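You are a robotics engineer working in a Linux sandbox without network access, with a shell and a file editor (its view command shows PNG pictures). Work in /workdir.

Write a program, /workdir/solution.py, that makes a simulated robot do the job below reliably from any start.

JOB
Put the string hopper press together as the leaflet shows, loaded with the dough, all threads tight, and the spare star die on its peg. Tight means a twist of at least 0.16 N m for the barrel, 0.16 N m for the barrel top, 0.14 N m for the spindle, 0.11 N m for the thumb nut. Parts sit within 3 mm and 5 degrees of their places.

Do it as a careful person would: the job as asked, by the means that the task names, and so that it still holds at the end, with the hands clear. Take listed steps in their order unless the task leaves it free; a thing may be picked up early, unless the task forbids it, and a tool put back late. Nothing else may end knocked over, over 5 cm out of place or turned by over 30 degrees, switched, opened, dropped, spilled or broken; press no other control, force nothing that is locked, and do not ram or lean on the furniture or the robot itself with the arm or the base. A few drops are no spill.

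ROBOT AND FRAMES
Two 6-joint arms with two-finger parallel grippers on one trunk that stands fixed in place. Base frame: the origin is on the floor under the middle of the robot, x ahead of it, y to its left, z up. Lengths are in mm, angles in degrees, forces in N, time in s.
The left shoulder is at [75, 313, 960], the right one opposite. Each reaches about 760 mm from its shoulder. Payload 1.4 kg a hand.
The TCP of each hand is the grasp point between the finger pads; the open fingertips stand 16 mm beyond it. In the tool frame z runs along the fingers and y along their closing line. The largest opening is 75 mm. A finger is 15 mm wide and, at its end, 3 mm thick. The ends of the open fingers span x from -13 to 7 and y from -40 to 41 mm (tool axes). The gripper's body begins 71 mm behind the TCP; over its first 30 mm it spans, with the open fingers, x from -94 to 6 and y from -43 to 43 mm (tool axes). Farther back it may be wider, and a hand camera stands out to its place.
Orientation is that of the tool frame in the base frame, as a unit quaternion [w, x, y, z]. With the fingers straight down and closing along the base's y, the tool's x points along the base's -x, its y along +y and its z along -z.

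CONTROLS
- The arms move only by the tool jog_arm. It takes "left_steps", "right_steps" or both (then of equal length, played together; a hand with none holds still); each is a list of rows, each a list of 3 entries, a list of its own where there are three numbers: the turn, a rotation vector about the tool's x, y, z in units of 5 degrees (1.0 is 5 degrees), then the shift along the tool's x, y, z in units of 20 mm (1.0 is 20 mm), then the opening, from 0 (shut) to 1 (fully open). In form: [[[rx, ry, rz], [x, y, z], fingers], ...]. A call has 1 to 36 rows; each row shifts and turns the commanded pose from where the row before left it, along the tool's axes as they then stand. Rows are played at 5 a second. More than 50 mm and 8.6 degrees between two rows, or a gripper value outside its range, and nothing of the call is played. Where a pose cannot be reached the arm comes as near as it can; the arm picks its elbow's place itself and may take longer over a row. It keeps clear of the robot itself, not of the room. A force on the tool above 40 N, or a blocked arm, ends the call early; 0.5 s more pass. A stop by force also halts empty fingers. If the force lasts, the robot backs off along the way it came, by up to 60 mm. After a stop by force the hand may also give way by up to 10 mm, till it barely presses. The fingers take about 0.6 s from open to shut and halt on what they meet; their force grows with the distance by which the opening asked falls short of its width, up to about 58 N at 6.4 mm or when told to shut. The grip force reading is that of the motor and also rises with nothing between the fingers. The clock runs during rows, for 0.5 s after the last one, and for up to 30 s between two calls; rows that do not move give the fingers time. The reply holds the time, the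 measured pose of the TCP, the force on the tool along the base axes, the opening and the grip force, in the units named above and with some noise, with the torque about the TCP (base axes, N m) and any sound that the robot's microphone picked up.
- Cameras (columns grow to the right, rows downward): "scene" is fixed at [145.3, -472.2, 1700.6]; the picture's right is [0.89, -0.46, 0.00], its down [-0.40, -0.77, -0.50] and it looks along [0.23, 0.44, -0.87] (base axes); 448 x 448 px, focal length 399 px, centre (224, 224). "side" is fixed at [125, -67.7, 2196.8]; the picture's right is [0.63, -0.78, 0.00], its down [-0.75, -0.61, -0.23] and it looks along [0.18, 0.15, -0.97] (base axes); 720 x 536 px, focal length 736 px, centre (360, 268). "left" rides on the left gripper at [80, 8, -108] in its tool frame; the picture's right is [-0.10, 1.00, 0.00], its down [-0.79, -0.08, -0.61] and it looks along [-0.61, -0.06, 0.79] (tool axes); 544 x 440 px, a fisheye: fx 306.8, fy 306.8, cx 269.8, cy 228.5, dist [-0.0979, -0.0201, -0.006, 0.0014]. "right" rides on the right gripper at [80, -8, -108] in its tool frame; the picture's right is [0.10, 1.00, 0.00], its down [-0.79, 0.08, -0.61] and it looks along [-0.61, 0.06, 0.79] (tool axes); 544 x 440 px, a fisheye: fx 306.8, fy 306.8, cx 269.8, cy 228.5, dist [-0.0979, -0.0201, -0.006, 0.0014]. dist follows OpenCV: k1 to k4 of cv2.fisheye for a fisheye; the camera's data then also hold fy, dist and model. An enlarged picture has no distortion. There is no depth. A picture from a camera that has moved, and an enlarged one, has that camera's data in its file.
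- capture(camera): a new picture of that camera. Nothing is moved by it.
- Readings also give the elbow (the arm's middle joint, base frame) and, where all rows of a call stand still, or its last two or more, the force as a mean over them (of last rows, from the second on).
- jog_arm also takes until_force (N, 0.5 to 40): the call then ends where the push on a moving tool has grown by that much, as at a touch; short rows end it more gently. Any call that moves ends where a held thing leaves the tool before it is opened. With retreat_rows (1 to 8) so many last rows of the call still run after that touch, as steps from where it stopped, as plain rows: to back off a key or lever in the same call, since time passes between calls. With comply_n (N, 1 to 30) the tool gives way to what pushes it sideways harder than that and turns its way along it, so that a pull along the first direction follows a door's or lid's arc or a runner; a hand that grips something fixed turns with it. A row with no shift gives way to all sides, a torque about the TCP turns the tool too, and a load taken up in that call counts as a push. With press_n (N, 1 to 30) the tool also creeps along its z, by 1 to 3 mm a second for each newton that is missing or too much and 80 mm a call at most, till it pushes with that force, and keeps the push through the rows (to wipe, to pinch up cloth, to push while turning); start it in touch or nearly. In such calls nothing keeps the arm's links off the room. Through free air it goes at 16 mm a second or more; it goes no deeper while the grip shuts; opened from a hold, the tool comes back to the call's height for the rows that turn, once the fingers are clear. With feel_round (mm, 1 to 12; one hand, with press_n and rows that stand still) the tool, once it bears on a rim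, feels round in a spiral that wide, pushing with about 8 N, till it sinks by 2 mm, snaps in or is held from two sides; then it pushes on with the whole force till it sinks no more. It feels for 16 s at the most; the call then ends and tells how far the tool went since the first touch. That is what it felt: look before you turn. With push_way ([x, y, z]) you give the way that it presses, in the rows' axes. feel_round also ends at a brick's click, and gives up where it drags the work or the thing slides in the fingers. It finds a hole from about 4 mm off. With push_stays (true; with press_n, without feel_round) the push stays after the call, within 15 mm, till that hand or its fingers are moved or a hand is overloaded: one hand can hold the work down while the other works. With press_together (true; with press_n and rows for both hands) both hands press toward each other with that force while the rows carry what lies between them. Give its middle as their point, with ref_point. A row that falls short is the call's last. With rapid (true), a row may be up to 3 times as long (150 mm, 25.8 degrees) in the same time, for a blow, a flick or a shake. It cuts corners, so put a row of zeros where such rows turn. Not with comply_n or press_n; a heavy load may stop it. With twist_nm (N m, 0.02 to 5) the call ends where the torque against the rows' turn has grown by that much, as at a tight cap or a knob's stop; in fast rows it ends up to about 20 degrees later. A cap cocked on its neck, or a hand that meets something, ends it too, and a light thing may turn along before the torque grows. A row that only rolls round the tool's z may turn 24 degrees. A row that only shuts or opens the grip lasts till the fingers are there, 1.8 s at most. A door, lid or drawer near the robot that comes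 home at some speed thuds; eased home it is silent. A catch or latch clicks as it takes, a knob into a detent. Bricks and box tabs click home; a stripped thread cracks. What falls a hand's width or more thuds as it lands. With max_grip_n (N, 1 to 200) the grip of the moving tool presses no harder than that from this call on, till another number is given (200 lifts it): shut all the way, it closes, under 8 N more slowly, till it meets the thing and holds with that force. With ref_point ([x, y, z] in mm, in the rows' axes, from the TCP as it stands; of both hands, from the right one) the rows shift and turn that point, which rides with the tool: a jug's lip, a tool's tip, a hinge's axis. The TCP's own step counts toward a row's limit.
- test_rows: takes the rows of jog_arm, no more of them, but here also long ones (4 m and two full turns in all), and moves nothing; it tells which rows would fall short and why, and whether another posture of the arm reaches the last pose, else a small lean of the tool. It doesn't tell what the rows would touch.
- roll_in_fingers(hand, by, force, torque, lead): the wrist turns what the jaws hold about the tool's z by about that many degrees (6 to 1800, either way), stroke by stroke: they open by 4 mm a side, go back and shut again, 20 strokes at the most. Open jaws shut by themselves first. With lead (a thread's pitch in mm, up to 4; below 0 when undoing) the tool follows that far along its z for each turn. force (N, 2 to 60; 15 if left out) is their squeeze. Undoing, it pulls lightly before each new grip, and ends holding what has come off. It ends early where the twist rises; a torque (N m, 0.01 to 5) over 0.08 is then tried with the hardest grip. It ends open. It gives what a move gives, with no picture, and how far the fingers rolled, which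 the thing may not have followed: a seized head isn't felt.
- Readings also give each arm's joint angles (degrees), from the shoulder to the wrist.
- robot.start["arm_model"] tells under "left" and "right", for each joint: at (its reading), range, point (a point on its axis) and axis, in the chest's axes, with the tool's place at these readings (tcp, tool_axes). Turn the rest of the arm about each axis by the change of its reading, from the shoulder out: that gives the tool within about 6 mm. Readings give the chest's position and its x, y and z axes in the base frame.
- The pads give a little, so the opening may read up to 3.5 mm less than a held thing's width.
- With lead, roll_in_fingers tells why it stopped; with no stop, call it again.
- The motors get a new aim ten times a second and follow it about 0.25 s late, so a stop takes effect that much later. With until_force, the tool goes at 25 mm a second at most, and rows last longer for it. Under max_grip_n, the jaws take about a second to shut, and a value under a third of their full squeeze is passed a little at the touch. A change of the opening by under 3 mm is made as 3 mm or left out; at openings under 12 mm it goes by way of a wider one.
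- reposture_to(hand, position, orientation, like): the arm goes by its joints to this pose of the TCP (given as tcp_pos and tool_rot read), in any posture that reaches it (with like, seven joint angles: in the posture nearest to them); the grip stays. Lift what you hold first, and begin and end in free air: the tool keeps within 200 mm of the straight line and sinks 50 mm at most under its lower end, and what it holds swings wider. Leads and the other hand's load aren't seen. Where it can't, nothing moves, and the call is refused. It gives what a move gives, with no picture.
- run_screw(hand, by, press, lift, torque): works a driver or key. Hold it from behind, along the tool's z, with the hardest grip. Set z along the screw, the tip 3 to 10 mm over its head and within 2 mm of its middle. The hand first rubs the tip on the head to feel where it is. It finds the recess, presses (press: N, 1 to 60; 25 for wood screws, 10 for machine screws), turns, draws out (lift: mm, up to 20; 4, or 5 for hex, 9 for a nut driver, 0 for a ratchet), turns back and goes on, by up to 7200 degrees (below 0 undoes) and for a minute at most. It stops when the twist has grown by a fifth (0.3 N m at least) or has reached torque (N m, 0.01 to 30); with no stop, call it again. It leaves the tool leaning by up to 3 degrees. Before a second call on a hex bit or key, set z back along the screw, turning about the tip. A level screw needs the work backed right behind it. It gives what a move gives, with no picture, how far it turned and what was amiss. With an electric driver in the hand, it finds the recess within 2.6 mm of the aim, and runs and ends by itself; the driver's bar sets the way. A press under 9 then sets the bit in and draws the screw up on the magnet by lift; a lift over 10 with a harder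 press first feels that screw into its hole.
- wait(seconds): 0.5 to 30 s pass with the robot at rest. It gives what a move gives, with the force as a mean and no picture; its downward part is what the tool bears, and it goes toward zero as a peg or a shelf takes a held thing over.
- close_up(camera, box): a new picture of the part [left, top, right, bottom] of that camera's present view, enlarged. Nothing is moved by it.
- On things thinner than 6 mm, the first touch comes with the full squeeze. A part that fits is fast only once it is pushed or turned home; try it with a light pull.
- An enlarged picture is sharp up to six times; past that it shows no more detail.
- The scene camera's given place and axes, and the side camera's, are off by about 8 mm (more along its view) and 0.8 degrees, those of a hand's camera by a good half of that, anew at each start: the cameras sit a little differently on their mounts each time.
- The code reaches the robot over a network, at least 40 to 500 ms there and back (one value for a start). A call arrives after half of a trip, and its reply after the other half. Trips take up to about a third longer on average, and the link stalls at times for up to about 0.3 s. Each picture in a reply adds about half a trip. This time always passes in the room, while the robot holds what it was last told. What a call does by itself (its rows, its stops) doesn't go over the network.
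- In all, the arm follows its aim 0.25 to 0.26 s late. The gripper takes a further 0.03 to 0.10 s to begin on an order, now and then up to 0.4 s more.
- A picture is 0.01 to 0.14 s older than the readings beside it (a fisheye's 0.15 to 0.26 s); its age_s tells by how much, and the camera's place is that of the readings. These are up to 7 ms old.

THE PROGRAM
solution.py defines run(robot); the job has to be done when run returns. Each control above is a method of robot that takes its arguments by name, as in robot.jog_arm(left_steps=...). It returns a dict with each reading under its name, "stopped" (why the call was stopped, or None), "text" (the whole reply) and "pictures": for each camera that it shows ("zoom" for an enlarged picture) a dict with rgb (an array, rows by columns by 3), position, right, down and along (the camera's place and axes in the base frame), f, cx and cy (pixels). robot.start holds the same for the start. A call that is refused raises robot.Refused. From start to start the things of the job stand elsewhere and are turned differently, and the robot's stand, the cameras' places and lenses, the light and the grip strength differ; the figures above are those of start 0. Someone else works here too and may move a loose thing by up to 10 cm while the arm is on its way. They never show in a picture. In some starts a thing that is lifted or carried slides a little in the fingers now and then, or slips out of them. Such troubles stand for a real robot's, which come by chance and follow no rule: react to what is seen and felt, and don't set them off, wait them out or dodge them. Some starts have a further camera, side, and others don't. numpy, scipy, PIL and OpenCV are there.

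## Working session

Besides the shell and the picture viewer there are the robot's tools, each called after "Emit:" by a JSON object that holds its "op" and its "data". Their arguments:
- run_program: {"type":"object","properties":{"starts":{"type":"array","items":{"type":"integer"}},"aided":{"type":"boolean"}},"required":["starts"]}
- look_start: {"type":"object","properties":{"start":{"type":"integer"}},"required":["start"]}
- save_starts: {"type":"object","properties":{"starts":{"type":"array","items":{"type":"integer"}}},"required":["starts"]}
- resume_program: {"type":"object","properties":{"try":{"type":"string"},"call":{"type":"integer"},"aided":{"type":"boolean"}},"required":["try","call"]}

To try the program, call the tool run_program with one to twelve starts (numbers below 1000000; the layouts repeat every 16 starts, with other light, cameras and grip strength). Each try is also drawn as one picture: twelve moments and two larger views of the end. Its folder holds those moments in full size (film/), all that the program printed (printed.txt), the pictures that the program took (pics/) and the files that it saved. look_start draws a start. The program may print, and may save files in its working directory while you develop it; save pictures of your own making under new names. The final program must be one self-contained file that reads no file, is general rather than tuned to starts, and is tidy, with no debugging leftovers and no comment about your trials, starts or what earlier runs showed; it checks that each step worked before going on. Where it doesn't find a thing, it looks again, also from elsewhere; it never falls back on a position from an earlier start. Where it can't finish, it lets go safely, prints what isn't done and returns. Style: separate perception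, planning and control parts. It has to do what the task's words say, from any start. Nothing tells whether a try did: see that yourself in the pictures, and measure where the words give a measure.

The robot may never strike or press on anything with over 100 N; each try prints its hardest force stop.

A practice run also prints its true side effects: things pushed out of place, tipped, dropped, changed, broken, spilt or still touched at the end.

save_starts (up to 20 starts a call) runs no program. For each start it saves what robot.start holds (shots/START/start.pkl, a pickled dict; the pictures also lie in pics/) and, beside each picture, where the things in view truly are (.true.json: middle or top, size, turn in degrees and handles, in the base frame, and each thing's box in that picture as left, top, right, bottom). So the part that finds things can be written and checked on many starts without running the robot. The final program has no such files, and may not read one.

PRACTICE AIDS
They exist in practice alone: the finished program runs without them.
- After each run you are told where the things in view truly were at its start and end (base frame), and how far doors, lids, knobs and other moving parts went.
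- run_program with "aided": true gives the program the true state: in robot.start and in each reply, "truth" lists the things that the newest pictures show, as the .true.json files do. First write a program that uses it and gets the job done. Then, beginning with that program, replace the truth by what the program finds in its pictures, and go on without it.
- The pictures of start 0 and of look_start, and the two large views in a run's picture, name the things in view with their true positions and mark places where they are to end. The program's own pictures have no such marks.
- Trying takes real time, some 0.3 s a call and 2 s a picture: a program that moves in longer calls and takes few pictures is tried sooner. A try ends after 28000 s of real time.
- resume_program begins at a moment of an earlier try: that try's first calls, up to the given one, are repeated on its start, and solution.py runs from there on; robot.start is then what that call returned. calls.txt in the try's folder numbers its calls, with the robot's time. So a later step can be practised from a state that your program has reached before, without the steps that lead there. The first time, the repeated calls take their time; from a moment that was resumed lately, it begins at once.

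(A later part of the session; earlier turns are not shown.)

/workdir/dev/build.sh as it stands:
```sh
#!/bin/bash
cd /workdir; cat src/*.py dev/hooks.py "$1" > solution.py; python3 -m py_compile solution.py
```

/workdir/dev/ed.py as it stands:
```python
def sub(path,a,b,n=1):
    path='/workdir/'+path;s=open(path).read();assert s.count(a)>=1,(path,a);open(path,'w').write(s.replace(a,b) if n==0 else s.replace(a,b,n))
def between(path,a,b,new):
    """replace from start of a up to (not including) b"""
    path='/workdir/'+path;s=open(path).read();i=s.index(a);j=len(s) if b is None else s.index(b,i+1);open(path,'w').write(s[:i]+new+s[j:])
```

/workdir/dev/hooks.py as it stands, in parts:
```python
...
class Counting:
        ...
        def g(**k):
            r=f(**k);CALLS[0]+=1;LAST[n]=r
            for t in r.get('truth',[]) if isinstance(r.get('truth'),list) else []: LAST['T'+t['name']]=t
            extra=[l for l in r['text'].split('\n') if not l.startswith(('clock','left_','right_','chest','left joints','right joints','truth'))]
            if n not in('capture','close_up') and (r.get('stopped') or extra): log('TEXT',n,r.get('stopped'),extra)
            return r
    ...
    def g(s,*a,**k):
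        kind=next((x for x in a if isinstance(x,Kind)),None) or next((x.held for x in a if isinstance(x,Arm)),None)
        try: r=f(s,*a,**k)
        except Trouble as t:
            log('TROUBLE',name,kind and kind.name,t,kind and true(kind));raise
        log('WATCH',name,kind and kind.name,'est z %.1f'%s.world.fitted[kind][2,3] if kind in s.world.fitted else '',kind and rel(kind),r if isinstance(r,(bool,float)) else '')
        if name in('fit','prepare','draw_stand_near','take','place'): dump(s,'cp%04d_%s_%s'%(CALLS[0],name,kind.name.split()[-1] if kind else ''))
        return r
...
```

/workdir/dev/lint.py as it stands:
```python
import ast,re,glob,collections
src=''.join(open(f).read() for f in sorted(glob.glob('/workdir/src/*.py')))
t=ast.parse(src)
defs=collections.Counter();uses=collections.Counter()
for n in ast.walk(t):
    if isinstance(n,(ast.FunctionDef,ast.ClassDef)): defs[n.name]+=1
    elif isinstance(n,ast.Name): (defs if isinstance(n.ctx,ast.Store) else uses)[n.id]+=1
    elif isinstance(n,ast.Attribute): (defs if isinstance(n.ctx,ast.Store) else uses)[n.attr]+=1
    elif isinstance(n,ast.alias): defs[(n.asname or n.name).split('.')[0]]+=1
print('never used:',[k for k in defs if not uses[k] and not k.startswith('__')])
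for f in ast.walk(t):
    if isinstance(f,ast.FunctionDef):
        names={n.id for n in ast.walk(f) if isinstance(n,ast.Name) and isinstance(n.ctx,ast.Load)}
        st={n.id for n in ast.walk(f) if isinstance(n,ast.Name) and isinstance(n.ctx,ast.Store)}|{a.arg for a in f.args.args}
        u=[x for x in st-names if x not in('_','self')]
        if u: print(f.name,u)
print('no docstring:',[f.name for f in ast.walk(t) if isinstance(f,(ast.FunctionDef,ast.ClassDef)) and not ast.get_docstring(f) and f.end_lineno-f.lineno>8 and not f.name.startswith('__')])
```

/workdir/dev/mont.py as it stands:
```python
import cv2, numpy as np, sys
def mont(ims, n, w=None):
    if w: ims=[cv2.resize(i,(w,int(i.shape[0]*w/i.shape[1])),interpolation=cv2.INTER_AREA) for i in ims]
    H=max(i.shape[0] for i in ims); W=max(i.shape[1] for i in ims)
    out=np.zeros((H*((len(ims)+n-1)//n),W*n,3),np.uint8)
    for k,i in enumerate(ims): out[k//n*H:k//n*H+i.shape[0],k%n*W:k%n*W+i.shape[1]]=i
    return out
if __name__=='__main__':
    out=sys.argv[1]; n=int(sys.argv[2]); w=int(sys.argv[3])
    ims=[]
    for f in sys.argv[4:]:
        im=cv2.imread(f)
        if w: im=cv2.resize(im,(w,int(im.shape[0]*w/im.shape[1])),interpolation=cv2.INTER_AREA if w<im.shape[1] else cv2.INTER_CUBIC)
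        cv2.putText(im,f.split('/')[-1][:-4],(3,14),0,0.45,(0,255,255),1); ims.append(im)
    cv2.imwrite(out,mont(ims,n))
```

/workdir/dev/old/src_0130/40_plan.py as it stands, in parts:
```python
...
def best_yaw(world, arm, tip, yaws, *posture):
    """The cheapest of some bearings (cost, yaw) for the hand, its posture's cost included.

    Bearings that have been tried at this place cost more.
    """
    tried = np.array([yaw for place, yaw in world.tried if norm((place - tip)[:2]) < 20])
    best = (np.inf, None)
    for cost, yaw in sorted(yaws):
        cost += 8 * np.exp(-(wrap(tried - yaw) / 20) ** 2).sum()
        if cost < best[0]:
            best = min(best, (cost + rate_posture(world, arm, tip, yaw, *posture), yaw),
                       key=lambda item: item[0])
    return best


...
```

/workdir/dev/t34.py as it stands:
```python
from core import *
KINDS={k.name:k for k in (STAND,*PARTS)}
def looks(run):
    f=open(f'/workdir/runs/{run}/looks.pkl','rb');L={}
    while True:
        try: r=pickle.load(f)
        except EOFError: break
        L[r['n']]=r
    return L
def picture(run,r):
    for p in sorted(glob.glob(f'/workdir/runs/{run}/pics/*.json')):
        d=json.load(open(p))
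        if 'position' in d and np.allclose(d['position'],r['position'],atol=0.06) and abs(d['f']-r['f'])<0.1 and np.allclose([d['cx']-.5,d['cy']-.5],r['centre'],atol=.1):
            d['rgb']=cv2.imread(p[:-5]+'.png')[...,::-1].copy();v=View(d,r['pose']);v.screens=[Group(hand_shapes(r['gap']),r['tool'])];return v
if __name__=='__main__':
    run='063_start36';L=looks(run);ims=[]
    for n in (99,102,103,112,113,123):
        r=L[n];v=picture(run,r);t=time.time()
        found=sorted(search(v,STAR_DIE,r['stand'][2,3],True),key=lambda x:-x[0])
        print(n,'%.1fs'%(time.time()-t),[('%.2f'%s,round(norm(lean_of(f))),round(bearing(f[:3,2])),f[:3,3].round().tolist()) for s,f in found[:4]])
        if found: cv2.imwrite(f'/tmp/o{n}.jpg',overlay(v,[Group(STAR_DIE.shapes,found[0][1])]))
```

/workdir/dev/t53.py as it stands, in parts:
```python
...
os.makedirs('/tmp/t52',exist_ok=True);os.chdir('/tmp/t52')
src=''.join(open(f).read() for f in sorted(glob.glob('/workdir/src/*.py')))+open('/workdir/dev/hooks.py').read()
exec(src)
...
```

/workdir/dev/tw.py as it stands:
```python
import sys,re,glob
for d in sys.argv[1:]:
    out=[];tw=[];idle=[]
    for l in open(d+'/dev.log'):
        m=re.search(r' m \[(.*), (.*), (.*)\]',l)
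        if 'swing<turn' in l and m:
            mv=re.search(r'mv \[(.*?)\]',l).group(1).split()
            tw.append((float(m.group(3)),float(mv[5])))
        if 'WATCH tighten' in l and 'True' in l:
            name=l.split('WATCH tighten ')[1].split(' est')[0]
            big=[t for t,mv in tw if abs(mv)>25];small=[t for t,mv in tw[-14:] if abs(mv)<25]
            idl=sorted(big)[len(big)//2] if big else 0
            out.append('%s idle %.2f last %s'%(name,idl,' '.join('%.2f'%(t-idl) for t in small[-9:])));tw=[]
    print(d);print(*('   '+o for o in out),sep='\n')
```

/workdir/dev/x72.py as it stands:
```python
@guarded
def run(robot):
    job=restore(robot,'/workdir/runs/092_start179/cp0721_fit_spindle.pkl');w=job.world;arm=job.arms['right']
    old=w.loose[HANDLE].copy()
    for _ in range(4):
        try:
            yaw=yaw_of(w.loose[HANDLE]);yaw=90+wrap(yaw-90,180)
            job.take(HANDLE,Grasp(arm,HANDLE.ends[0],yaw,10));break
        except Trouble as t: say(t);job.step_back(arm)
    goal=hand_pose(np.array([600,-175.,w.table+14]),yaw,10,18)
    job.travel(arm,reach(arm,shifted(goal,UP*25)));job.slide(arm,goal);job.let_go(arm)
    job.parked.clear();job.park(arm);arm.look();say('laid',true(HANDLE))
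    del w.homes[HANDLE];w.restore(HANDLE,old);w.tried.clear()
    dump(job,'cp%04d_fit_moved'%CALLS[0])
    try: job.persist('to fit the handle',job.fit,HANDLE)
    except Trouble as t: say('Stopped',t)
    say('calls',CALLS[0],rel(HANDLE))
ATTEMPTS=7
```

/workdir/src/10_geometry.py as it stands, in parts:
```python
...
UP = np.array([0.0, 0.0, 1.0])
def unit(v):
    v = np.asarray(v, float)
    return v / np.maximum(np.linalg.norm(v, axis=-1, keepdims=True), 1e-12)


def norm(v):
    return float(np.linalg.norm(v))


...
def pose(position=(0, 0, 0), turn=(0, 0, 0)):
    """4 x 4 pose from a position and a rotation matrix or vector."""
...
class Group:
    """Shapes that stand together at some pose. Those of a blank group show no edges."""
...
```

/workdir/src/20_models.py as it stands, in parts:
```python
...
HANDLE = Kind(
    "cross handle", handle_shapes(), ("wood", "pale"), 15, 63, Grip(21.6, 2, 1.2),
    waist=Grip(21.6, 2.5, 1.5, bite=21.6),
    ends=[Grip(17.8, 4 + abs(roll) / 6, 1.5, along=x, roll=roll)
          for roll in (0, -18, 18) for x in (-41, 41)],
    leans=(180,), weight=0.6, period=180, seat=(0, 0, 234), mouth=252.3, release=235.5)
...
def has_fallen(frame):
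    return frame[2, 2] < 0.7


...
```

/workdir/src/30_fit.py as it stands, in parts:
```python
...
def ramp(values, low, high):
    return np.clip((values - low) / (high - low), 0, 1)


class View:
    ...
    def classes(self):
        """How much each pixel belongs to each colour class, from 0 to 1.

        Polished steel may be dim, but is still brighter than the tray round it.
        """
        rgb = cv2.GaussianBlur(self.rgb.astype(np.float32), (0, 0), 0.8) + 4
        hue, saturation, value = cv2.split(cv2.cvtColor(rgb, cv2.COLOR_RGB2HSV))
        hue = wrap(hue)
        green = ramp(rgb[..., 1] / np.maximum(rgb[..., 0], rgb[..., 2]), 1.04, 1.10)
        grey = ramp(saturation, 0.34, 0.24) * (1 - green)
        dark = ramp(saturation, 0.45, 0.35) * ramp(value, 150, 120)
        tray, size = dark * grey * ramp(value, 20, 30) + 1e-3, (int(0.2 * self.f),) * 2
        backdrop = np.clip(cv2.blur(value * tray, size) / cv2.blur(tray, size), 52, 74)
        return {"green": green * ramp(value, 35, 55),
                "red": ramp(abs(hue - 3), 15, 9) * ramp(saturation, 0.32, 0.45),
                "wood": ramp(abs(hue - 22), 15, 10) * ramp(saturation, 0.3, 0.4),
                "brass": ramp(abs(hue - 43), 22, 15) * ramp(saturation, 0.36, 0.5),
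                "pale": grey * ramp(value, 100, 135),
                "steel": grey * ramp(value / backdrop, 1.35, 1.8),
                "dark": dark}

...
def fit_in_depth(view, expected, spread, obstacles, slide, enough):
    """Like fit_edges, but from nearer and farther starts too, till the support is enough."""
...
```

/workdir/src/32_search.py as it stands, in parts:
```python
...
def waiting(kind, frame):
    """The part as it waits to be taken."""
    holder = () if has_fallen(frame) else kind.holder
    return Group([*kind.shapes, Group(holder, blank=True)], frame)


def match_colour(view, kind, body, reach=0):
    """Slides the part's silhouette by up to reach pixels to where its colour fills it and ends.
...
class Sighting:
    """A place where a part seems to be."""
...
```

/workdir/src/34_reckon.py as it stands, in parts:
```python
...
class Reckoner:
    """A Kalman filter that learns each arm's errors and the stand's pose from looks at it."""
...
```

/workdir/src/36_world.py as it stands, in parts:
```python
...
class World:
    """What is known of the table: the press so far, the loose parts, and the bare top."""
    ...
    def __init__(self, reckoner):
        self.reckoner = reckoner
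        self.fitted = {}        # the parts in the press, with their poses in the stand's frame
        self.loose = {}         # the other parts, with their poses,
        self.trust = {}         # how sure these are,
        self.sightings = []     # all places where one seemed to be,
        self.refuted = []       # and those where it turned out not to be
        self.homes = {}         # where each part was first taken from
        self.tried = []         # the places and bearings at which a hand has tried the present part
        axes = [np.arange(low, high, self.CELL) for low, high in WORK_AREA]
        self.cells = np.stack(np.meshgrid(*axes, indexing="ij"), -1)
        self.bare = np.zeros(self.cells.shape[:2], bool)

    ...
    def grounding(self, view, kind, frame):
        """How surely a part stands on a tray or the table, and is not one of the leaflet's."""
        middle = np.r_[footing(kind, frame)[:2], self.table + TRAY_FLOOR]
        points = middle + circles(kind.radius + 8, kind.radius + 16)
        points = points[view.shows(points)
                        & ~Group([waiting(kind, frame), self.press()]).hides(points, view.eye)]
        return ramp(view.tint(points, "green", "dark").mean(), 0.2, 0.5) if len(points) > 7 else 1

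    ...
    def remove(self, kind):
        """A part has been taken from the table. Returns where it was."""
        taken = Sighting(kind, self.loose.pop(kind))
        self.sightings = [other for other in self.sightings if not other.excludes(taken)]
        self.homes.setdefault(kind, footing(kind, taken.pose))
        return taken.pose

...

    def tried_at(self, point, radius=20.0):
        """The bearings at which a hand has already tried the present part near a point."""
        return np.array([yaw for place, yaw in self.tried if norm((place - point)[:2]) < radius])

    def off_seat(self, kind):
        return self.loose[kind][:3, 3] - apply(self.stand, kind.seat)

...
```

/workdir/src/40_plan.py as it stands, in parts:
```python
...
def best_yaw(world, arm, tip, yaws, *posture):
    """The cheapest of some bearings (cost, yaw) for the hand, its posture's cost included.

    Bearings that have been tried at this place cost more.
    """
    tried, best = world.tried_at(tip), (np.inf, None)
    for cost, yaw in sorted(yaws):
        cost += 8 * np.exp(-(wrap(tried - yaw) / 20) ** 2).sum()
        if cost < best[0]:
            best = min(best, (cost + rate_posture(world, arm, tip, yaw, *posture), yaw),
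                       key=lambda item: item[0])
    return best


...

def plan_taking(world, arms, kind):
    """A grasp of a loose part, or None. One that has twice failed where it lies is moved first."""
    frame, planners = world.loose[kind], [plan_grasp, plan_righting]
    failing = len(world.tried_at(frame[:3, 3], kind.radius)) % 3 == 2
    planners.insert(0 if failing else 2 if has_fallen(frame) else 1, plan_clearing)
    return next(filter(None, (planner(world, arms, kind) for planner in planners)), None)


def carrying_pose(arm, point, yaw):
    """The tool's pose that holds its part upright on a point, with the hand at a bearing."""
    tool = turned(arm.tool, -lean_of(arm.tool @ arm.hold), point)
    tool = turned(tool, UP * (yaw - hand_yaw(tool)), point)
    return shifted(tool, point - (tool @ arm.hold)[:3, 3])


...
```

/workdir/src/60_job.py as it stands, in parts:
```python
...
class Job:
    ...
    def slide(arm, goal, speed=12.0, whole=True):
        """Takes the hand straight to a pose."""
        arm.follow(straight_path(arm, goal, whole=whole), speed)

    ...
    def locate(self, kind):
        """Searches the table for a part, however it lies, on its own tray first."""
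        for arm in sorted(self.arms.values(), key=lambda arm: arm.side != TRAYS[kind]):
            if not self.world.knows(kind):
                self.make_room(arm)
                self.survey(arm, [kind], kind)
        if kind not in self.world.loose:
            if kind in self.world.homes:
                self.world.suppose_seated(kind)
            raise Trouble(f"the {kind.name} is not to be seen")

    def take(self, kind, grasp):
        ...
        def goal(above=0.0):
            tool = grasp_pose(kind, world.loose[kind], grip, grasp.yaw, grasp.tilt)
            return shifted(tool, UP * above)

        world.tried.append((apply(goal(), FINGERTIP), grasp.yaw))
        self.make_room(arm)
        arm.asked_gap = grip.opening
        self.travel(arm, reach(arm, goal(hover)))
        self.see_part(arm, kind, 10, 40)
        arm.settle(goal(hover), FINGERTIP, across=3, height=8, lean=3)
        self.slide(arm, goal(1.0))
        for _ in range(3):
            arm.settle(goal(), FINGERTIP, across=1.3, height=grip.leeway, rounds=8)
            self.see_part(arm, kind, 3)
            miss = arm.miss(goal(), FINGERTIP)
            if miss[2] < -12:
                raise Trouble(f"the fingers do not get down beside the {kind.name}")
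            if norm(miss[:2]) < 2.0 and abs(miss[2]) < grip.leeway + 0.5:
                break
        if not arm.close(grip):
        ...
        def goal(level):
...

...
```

```bash
cd /workdir; cat dev/core.py; cat > dev/t54.py <<'E'
"""exposure of enlarged pictures of loose parts"""
from t34 import *
import re,collections
def cases(pattern):
    for d in sorted(glob.glob('/workdir/runs/'+pattern)):
        run=os.path.basename(d);L=looks(run);last='';seen=set()
        for l in open(d+'/dev.log'):
            m=re.match(r'\[(\d+)\] (.*)',l)
            if not m: continue
            n,t=int(m.group(1)),m.group(2)
            if t.startswith(('l ','r ')): last=t if 'LOOK' not in t else last
            if n in L and n not in seen and ((t.startswith('fit fit_in_depth') and 'follow<travel' in last) or t.startswith('CLAIMS examine')):
                seen.add(n);r=L[n];v=picture(run,r)
                if v is None or v.dist is not None or not r['loose']: continue
                name=min(r['loose'],key=lambda k:norm(np.cross(unit(r['loose'][k][:3,3]+UP*KINDS[k].height/2-v.eye),v.pose[:3,2])))
                yield run,n,t.startswith('CLAIMS'),KINDS[name],r,v
if __name__=='__main__':
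  S=collections.defaultdict(list)
  for run,n,ex,kind,r,v in cases(sys.argv[1]):
    rk=Reckoner({});rk.stand=r['stand'];w=World(rk)
    seen=fit_in_depth(v,waiting(kind,r['loose'][kind.name]),(10,10,6,.4,.4,5 if kind is HANDLE else .01),[],10,.85)
    if seen.support<.6: continue
    hsv=cv2.cvtColor(v.rgb,cv2.COLOR_RGB2HSV);g=(hsv[...,1]<60)&(v.blind<.5)&(v.classes['green']<.5)
    S[kind.name,ex].append((np.median(hsv[...,2][g]),g.mean(),w.grounding(v,kind,seen.pose),match_colour(v,kind,Group([],seen.pose),2)[0]))
  for k,x in sorted(S.items()):
    x=np.array(x);print('%-14s ex=%d n=%2d'%(*k,len(x)),*['%s %.2f/%.2f/%.2f'%(nm,*np.percentile(c,[0,50,100])) for nm,c in zip(('tray','share','ground','colour'),x.T)])
E
cd dev; (timeout 570 python3 t54.py '09[2-4]_*' > /tmp/a0.txt 2>&1 & timeout 570 python3 t54.py '08[13]_*' > /tmp/a1.txt 2>&1; wait); cat /tmp/a0.txt; echo; cat /tmp/a1.txt
```

```text
import glob,os,sys,pickle,json,time
_d=os.path.dirname(os.path.abspath(__file__))
for _f in sorted(glob.glob(_d+'/../src/*.py')): exec(compile(open(_f).read(),_f,'exec'))
np.set_printoptions(precision=2,suppress=True,linewidth=170)
from mont import mont
def overlay(view,bodies,scale=1,flip=True):
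    im=cv2.resize(view.rgb[...,::-1],None,fx=scale,fy=scale,interpolation=cv2.INTER_CUBIC)
    for b in bodies:
        o=Outline(view,b,[x for x in [*view.screens,*bodies] if x is not b])
        if len(o)<1: continue
        _,px,n=o.place();way,w=o.offsets(3)
        for p,a,b in zip(px,way,w):
            cv2.circle(im,tuple(np.round(((p+0.5)*scale-0.5)*16).astype(int)),int(16*0.9),(255,255,0) if b>0 and abs(a)<1.5 else (255,0,255),-1,cv2.LINE_AA,4)
    return im[::-1,::-1].copy() if flip else im
def tool_of(r,h):
    q=r[h+'_tool_rot'];return pose(r[h+'_tcp_pos'],Rotation.from_quat([*q[1:],q[0]]).as_matrix())
TRUE={'stand':'press stand','dough':'dough roll'}
barrel         ex=0 n=12 tray 66.00/77.00/102.00 share 0.49/0.53/0.64 ground 1.00/1.00/1.00 colour 0.88/0.91/0.92
barrel         ex=1 n= 1 tray 97.00/97.00/97.00 share 0.75/0.75/0.75 ground 1.00/1.00/1.00 colour 0.84/0.84/0.84
barrel top     ex=0 n=15 tray 44.00/62.00/88.00 share 0.56/0.69/0.89 ground 1.00/1.00/1.00 colour 0.92/0.95/0.96
barrel top     ex=1 n= 3 tray 60.00/63.00/64.00 share 0.95/0.95/0.96 ground 1.00/1.00/1.00 colour 0.96/0.96/0.97
brass die      ex=0 n=12 tray 58.00/76.00/94.00 share 0.68/0.74/0.75 ground 1.00/1.00/1.00 colour 0.95/0.98/0.99
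cross handle   ex=0 n=32 tray 73.00/95.00/157.00 share 0.54/0.85/0.94 ground 0.00/1.00/1.00 colour 0.18/0.84/0.89
cross handle   ex=1 n= 4 tray 113.00/136.50/149.00 share 0.75/0.86/0.91 ground 0.00/0.50/1.00 colour 0.18/0.35/0.71
dough          ex=0 n=17 tray 39.00/64.00/88.00 share 0.68/0.90/0.98 ground 1.00/1.00/1.00 colour 0.00/0.90/0.99
dough          ex=1 n= 1 tray 79.00/79.00/79.00 share 0.83/0.83/0.83 ground 1.00/1.00/1.00 colour 0.97/0.97/0.97
piston         ex=0 n=10 tray 56.00/78.50/96.00 share 0.90/0.92/0.94 ground 1.00/1.00/1.00 colour 0.70/0.86/0.89
spindle        ex=0 n=13 tray 75.00/91.00/96.00 share 0.69/0.74/0.86 ground 1.00/1.00/1.00 colour 0.33/0.85/0.90
spindle        ex=1 n= 1 tray 104.00/104.00/104.00 share 0.78/0.78/0.78 ground 1.00/1.00/1.00 colour 0.90/0.90/0.90
star die       ex=0 n= 9 tray 44.00/58.00/80.00 share 0.96/0.98/0.98 ground 1.00/1.00/1.00 colour 0.73/0.87/0.91
thumb nut      ex=0 n=12 tray 74.00/93.00/125.00 share 0.83/0.85/0.88 ground 1.00/1.00/1.00 colour 0.75/0.89/0.92

barrel         ex=0 n=14 tray 62.00/75.00/106.00 share 0.48/0.52/0.60 ground 1.00/1.00/1.00 colour 0.87/0.90/0.93
barrel top     ex=0 n=17 tray 45.00/66.00/171.00 share 0.12/0.65/0.89 ground 0.89/1.00/1.00 colour 0.59/0.96/0.97
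barrel top     ex=1 n= 1 tray 76.00/76.00/76.00 share 0.67/0.67/0.67 ground 1.00/1.00/1.00 colour 0.97/0.97/0.97
brass die      ex=0 n=11 tray 64.00/73.00/81.00 share 0.71/0.74/0.76 ground 1.00/1.00/1.00 colour 0.97/0.98/0.99
cross handle   ex=0 n=14 tray 69.00/85.00/110.00 share 0.82/0.87/0.89 ground 1.00/1.00/1.00 colour 0.81/0.86/0.91
cross handle   ex=1 n= 1 tray 94.00/94.00/94.00 share 0.97/0.97/0.97 ground 1.00/1.00/1.00 colour 0.79/0.79/0.79
dough          ex=0 n=15 tray 49.00/60.00/82.00 share 0.77/0.89/0.97 ground 1.00/1.00/1.00 colour 0.00/0.94/0.98
dough          ex=1 n= 1 tray 64.00/64.00/64.00 share 0.85/0.85/0.85 ground 1.00/1.00/1.00 colour 0.90/0.90/0.90
piston         ex=0 n=11 tray 63.00/81.00/104.00 share 0.91/0.92/0.93 ground 1.00/1.00/1.00 colour 0.70/0.87/0.89
spindle        ex=0 n=14 tray 76.00/83.00/102.00 share 0.67/0.74/0.80 ground 1.00/1.00/1.00 colour 0.18/0.78/0.91
spindle        ex=1 n= 2 tray 72.00/80.00/88.00 share 0.70/0.75/0.81 ground 1.00/1.00/1.00 colour 0.89/0.92/0.95
star die       ex=0 n=12 tray 46.00/54.50/63.00 share 0.90/0.97/0.98 ground 1.00/1.00/1.00 colour -0.05/0.83/0.90
thumb nut      ex=0 n=18 tray 78.00/89.50/110.00 share 0.76/0.85/0.87 ground 1.00/1.00/1.00 colour 0.85/0.88/0.96
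thumb nut      ex=1 n= 3 tray 82.00/86.00/107.00 share 0.61/0.79/0.85 ground 1.00/1.00/1.00 colour 0.79/0.81/0.90
```

```bash
cd /workdir; python3 - <<'E'
import sys;sys.path.insert(0,'/workdir/dev')
from ed import *
F='src/30_fit.py'
sub(F,'''        Polished steel may be dim, but is still brighter than the tray round it.
''','''        A picture that shows little but the tray is exposed brighter, which is undone here.
        Polished steel may be dim, but is still brighter than the tray round it.
''')
sub(F,'''        dark = ramp(saturation, 0.45, 0.35)''','''        neutral = grey * (1 - self.blind) > 0.5
        if self.dist is None and neutral.mean() > 0.6:
            value = value * np.clip(85 / np.median(value[neutral]), 0.55, 1)
        dark = ramp(saturation, 0.45, 0.35)''')
sub('src/60_job.py','''        if kind not in self.world.loose:
            if kind in self.world.homes:''','''        if kind not in self.world.loose:
            self.world.refuted.clear()
            if kind in self.world.homes:''')
E
cd dev; (timeout 570 python3 t54.py '09[2-4]_*' > /tmp/a0.txt 2>&1 & timeout 570 python3 t51.py > /tmp/a1.txt 2>&1; wait); cat /tmp/a0.txt; echo; cut -c1-150 /tmp/a1.txt; cd ..; sed -i 's/np.array(\[600,-175.,/np.array([628,-160.,/' dev/x72.py; dev/build.sh dev/x72.py
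```

```text
barrel         ex=0 n=12 tray 66.00/77.00/102.00 share 0.49/0.53/0.64 ground 1.00/1.00/1.00 colour 0.88/0.91/0.92
barrel         ex=1 n= 1 tray 97.00/97.00/97.00 share 0.75/0.75/0.75 ground 1.00/1.00/1.00 colour 0.84/0.84/0.84
barrel top     ex=0 n=15 tray 44.00/62.00/88.00 share 0.56/0.69/0.89 ground 1.00/1.00/1.00 colour 0.92/0.95/0.96
barrel top     ex=1 n= 3 tray 60.00/63.00/64.00 share 0.95/0.95/0.96 ground 1.00/1.00/1.00 colour 0.96/0.96/0.97
brass die      ex=0 n=12 tray 58.00/76.00/94.00 share 0.68/0.74/0.75 ground 1.00/1.00/1.00 colour 0.95/0.98/0.99
cross handle   ex=0 n=32 tray 73.00/95.00/157.00 share 0.54/0.85/0.94 ground 1.00/1.00/1.00 colour 0.20/0.86/0.89
cross handle   ex=1 n= 4 tray 113.00/136.50/149.00 share 0.75/0.86/0.91 ground 1.00/1.00/1.00 colour 0.80/0.81/0.83
dough          ex=0 n=17 tray 39.00/64.00/88.00 share 0.68/0.90/0.98 ground 1.00/1.00/1.00 colour 0.00/0.90/0.99
dough          ex=1 n= 1 tray 79.00/79.00/79.00 share 0.83/0.83/0.83 ground 1.00/1.00/1.00 colour 0.97/0.97/0.97
piston         ex=0 n=10 tray 56.00/78.50/96.00 share 0.90/0.92/0.94 ground 1.00/1.00/1.00 colour 0.70/0.86/0.88
spindle        ex=0 n=13 tray 75.00/91.00/96.00 share 0.69/0.74/0.86 ground 1.00/1.00/1.00 colour 0.22/0.85/0.91
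spindle        ex=1 n= 1 tray 104.00/104.00/104.00 share 0.78/0.78/0.78 ground 1.00/1.00/1.00 colour 0.93/0.93/0.93
star die       ex=0 n= 9 tray 44.00/58.00/80.00 share 0.96/0.98/0.98 ground 1.00/1.00/1.00 colour 0.73/0.87/0.91
thumb nut      ex=0 n=12 tray 74.00/93.00/125.00 share 0.83/0.85/0.88 ground 1.00/1.00/1.00 colour 0.75/0.89/0.92

('star die', 'in') Y Y Y Y Y Y Y Y Y Y Y Y Y Y
('brass die', 'in') Y Y Y Y Y Y Y Y Y Y Y Y Y Y
('barrel', 'absent') - - - - - - - - - - - - - -
('barrel', 'in') Y Y Y Y Y Y Y Y Y Y Y Y Y Y
('dough', 'absent') - - - - - - - - - - - - - -
('dough', 'in') Y Y Y Y Y Y Y Y Y Y Y Y Y Y
('piston', 'absent') - - - - - - - - - - - - - -
('piston', 'in') Y Y Y Y Y Y Y Y Y Y Y Y Y Y
('barrel top', 'absent') - - - - - - - - - - - - - -
('barrel top', 'in') Y Y Y Y Y Y Y Y Y Y Y Y Y Y
('spindle', 'absent') - - - - - - - - - - - - - -
('spindle', 'in') Y Y Y Y Y Y Y Y Y Y Y Y Y Y
('cross handle', 'absent') - - - - - - - - - - - - - -
('cross handle', 'in') Y Y Y Y Y Y Y Y Y Y Y Y Y Y
('thumb nut', 'absent') - - - - - - - - - - - - - -
('thumb nut', 'in') Y Y Y Y Y Y Y Y Y Y Y Y Y Y
('brass die', 'absent') - - - - - - - - - - - - -
('star die', 'absent') - - - - - - - - - - - - -
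```

Emit:
{"op": "resume_program", "data": {"try": "092_start179", "call": 721, "aided": true}}

```text
start 179: the program ran to its end; ended at 1966 s after 186 calls; force stops 0; side effects: none; picture: runs/095_start179/film.png
truly, at the start (base frame, mm): press stand middle [533.0, 50.0, 761.0], turned -33.0 degrees; brass die middle [496.0, 263.0, 735.0], turned -86.0 degrees; star die middle [488.0, 367.0, 735.0], turned -86.0 degrees; dough roll middle [564.0, 280.0, 751.0], turned -79.0 degrees; piston middle [434.0, -164.0, 736.0], turned -88.0 degrees; cross handle middle [511.0, -210.0, 731.0], turned -88.0 degrees; barrel middle [589.0, -157.0, 765.0], turned -88.0 degrees; barrel top middle [652.0, 296.0, 742.0], turned -42.0 degrees; spindle middle [594.0, -262.0, 769.0], turned -88.0 degrees; thumb nut middle [439.0, -269.0, 736.0], turned -88.0 degrees; yellow t-shirt middle [582.0, 650.0, 742.0], its own corners (two of the hem, then the upper outer ends) [[531.0, 626.0, 723.0], [586.0, 656.0, 722.0], [615.0, 588.0, 721.0], [538.0, 765.0, 721.0]], the middle of its top edge [628.0, 685.0, 722.0], 22% lying open; parts tray middle [556.0, 328.0, 727.0], turned -86.0 degrees
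truly, at the end (base frame, mm): press stand middle [460.0, 28.0, 761.0], turned -38.0 degrees; star die middle [410.0, 68.0, 741.0], turned -128.0 degrees; cross handle middle [480.0, 13.0, 961.0], turned -118.0 degrees; barrel middle [480.0, 12.0, 831.0], turned -29.0 degrees; barrel top middle [480.0, 12.0, 880.0], turned -35.0 degrees; spindle middle [480.0, 12.0, 927.0], turned -28.0 degrees; thumb nut middle [439.0, -269.0, 736.0], turned -88.0 degrees; parts tray middle [512.0, -220.0, 733.0], turned -88.0 degrees; parts tray middle [556.0, 327.0, 727.0], turned -86.0 degrees; yellow t-shirt middle [582.0, 650.0, 742.0], its own corners (two of the hem, then the upper outer ends) [[531.0, 626.0, 723.0], [586.0, 656.0, 722.0], [615.0, 588.0, 721.0], [538.0, 765.0, 721.0]], the middle of its top edge [628.0, 685.0, 722.0], 22% lying open
laid ([599.0, -149.0, 736.0], [724.0, 748.0], -90.0, 4)
Attempt 1 to fit the handle failed: the cross handle lies the other way up.
Attempt 2 to fit the handle failed: the cross handle is not as it was.
calls 907 off [0. 0.] z 234 yaw -80 tilt 0 stand [480.  13.] -38
```

```bash
cd /workdir; grep -E "WATCH|TROUBLE|CLAIMS" runs/095_start179/dev.log | grep -v "TROUBLE fit\|step_back" | cut -c1-170; ls runs/095_start179/v*.jpg | tr '\n' ' ' | sed 's#runs/095_start179/##g';  python3 dev/mont.py /tmp/m.jpg 4 480 $(ls runs/095_start179/v*.jpg | sed -n 4,11p)
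```

```text
[734] WATCH take cross handle  off [  29. -224.] z 19 yaw -49 tilt 0 stand [480.  13.] -38 
[750] TROUBLE take cross handle the cross handle lies the other way up ([599.0, -149.0, 736.0], [724.0, 748.0], -90.0, 4)
[753] WATCH plan_taking cross handle right along 0.0 lean 178 grasp -98 -45 release [ 493. -181.  720.] -69 60
[757] TROUBLE take cross handle the cross handle is not as it was ([599.0, -149.0, 736.0], [724.0, 748.0], -90.0, 4)
[763] CLAIMS cross handle 0.68(41) thumb nut 0.74(34)
[764] CLAIMS examine cross handle 0.99 lean 0 bearing 0 at [ 620. -121.  732.] ([599.0, -149.0, 736.0], [724.0, 748.0], -90.0, 4)
[764] WATCH locate cross handle  off [ 119. -162.] z 4 yaw -52 tilt 4 stand [480.  13.] -38 
[764] WATCH plan_taking cross handle right along -41 lean 0 grasp 74 10 release [ 529. -167.  724.] 77 None
[780] WATCH take cross handle  off [ 120. -162.] z 17 yaw -54 tilt 6 stand [480.  13.] -38 
[804] WATCH put_back cross handle  off [  20. -203.] z 4 yaw -53 tilt 0 stand [480.  13.] -38 
[804] WATCH plan_taking cross handle right along -41 lean 0 grasp 76 10 release [ 528. -128.  724.] 73 None
[823] WATCH take cross handle  off [  20. -203.] z 19 yaw -54 tilt 0 stand [480.  13.] -38 
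[846] WATCH put_back cross handle  off [  22. -165.] z 4 yaw -54 tilt 4 stand [480.  13.] -38 
[846] WATCH plan_taking cross handle right along 41 lean 0 grasp 72 10 release [ 548. -163.  724.] 77 None
[858] WATCH take cross handle  off [  19. -166.] z 17 yaw -54 tilt 4 stand [480.  13.] -38 
[877] WATCH put_back cross handle  off [  40. -202.] z 4 yaw -52 tilt 0 stand [480.  13.] -38 
[888] WATCH take cross handle  off [  39. -202.] z 18 yaw -52 tilt 1 stand [480.  13.] -38 
[891] WATCH bring cross handle  off [ 1. -4.] z 258 yaw -80 tilt 1 stand [480.  13.] -38 65.5000000413052
[904] WATCH put_in cross handle  off [ 1. -1.] z 236 yaw -80 tilt 2 stand [480.  13.] -38 
[906] WATCH place cross handle est z 234.0 off [0. 0.] z 234 yaw -80 tilt 0 stand [480.  13.] -38 
[907] WATCH confirm cross handle est z 234.0 off [0. 0.] z 234 yaw -80 tilt 0 stand [480.  13.] -38 
[907] WATCH fit cross handle est z 234.0 off [0. 0.] z 234 yaw -80 tilt 0 stand [480.  13.] -38 
v0727.jpg v0729.jpg v0732.jpg v0748.jpg v0750.jpg v0756.jpg v0757.jpg v0764.jpg v0767.jpg v0774.jpg v0778.jpg v0807.jpg v0821.jpg v0849.jpg v0856.jpg v0880.jpg v0886.jpg v0891.jpg v0893.jpg v0895.jpg v0902.jpg v0904.jpg v0907.jpg 
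```

View /tmp/m.jpg

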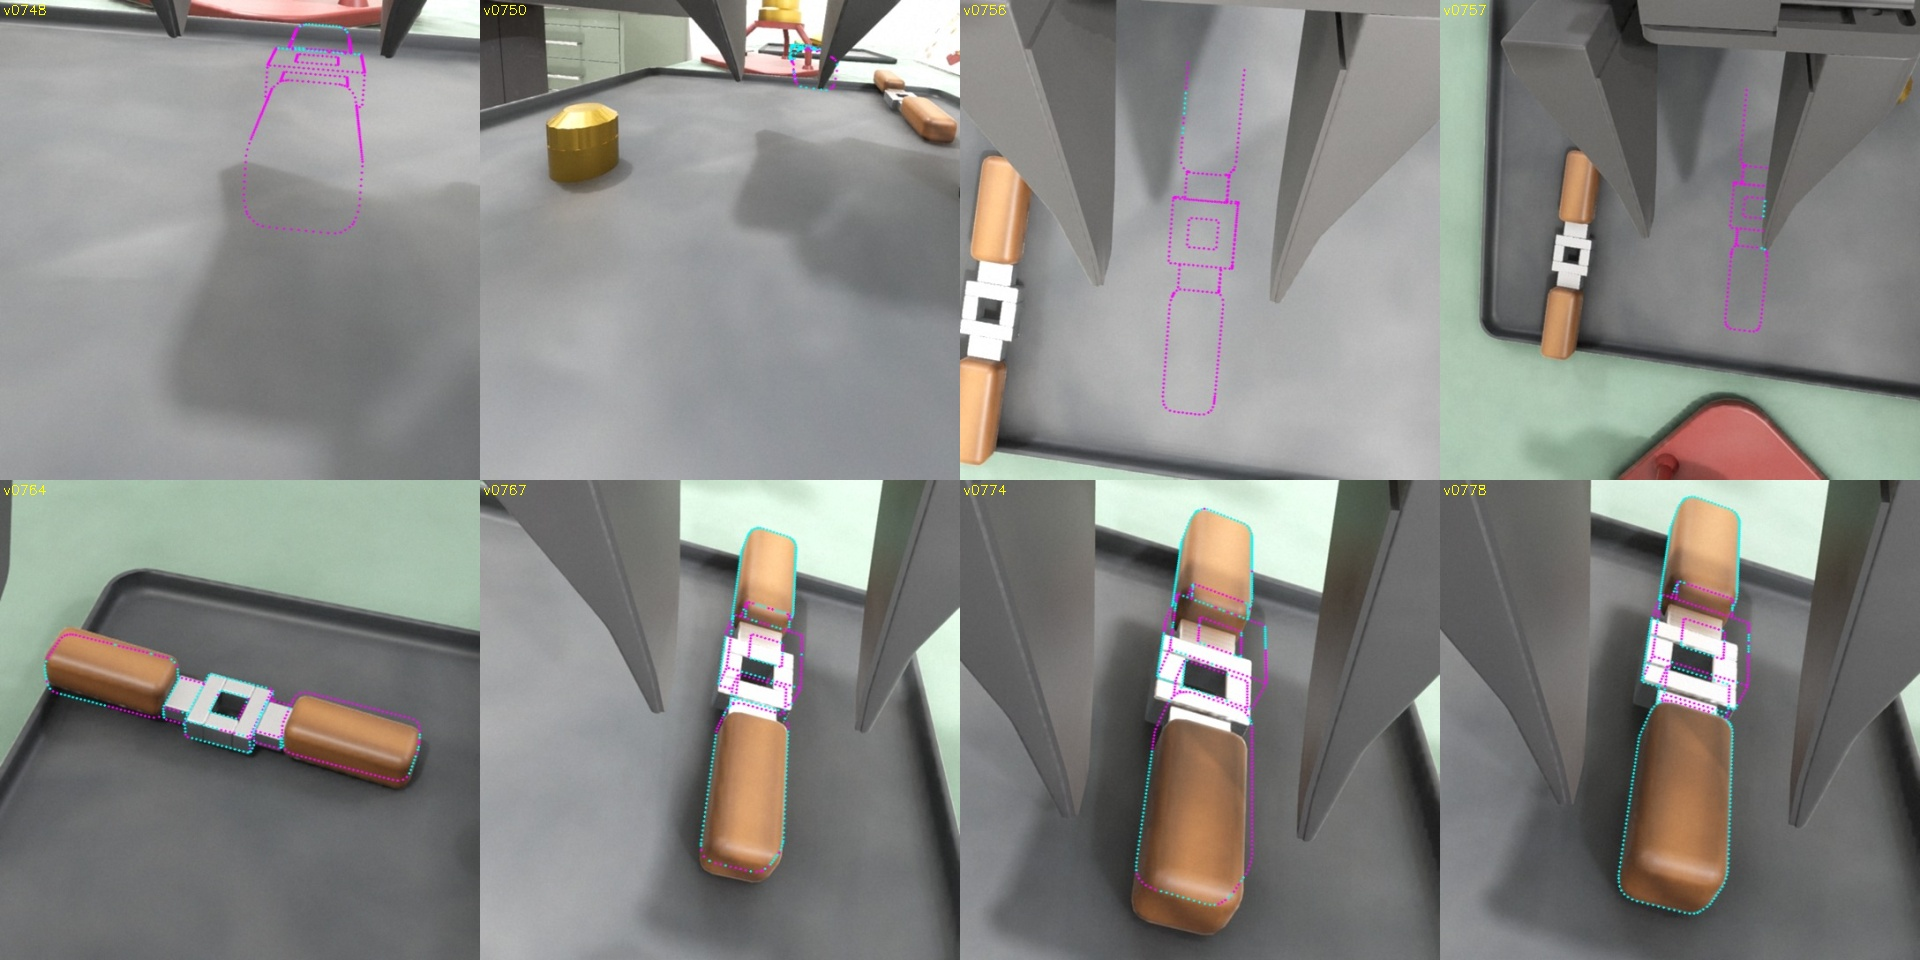

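```bash
cd /workdir; python3 - <<'E'
import sys;sys.path.insert(0,'/workdir/dev')
from ed import *
P='src/40_plan.py';W='src/36_world.py';J='src/60_job.py'
between(W,'    def tried_at(','    def off_seat(','')
sub(P,'''    tried, best = world.tried_at(tip), (np.inf, None)
''','''    tried = np.array([yaw for place, yaw in world.tried if norm((place - tip)[:2]) < 20])
    best = (np.inf, None)
''')
between(P,'def plan_taking(','def carrying_pose(','''def plan_taking(world, arms, kind):
    """A grasp of a loose part, or None. One that the fingers have twice missed is moved first."""
    planners, fallen = [plan_grasp, plan_righting], has_fallen(world.loose[kind])
    planners.insert(0 if world.misses % 3 == 2 else 2 if fallen else 1, plan_clearing)
    return next(filter(None, (planner(world, arms, kind) for planner in planners)), None)


''')
sub(W,'''        self.tried = []         # the places and bearings at which a hand has tried the present part
''','''        self.tried = []         # the places and bearings at which a hand has tried the present part
        self.misses = 0         # how often the fingers have come down on it without getting it
''')
sub(J,'''        self.slide(arm, goal(1.0))
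''','''        world.misses += 1
        self.slide(arm, goal(1.0))
''')
sub(W,'''        taken = Sighting(kind, self.loose.pop(kind))
''','''        taken, self.misses = Sighting(kind, self.loose.pop(kind)), 0
''')
E
python3 dev/lint.py; awk 'length>100' src/*.py
for r in runs/092_*; do echo $r $(grep -E "WATCH (bring|put_in|screw_home|take)" $r/dev.log | awk -F'[][]' '{split($3,a," "); if(a[2]=="put_in" && $2-p>40) printf "%s%s:%d ",a[3],a[4],$2-p; p=$2}'); done; python3 dev/tw.py runs/092_start179; python3 dev/tw.py runs/092_start178
```

```text
never used: ['run', '_']
edges ['eye']
hides ['eye']
no docstring: ['stand_shapes', 'note']
runs/092_start172 crosshandle:57
runs/092_start173
runs/092_start174 crosshandle:92
runs/092_start175
runs/092_start176
runs/092_start177
runs/092_start178 barreloff:63
runs/092_start179 barreloff:83 crosshandle:49
runs/092_start180
runs/092_start181
runs/092_start182 barreloff:46
runs/092_start183
runs/092_start179
   barrel idle 0.10 last 0.15 0.20 0.23 0.22 0.24 0.24 0.27 0.31 -0.10
   barrel top idle 0.06 last 0.20 0.24 0.24 0.21 0.28 0.25 0.31 0.31 -0.03
   spindle idle 0.06 last 0.21 0.20 0.25 0.25 0.28 0.24 0.24 0.35 -0.02
   thumb nut idle 0.08 last 0.15 0.12 0.17 0.14 0.23 0.23 0.31 0.25 -0.03
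runs/092_start178
   barrel idle 0.09 last 0.18 0.23 0.23 0.23 0.28 0.26 0.25 0.50 0.13
   barrel top idle 0.09 last 0.14 0.13 0.19 0.22 0.24 0.21 0.27 0.31 -0.01
   spindle idle 0.07 last 0.20 0.18 0.20 0.18 0.13 0.17 0.21 0.18 -0.02
   thumb nut idle 0.07 last 0.19 0.22 0.21 0.22 0.30 0.25 0.27 0.32 0.05
```

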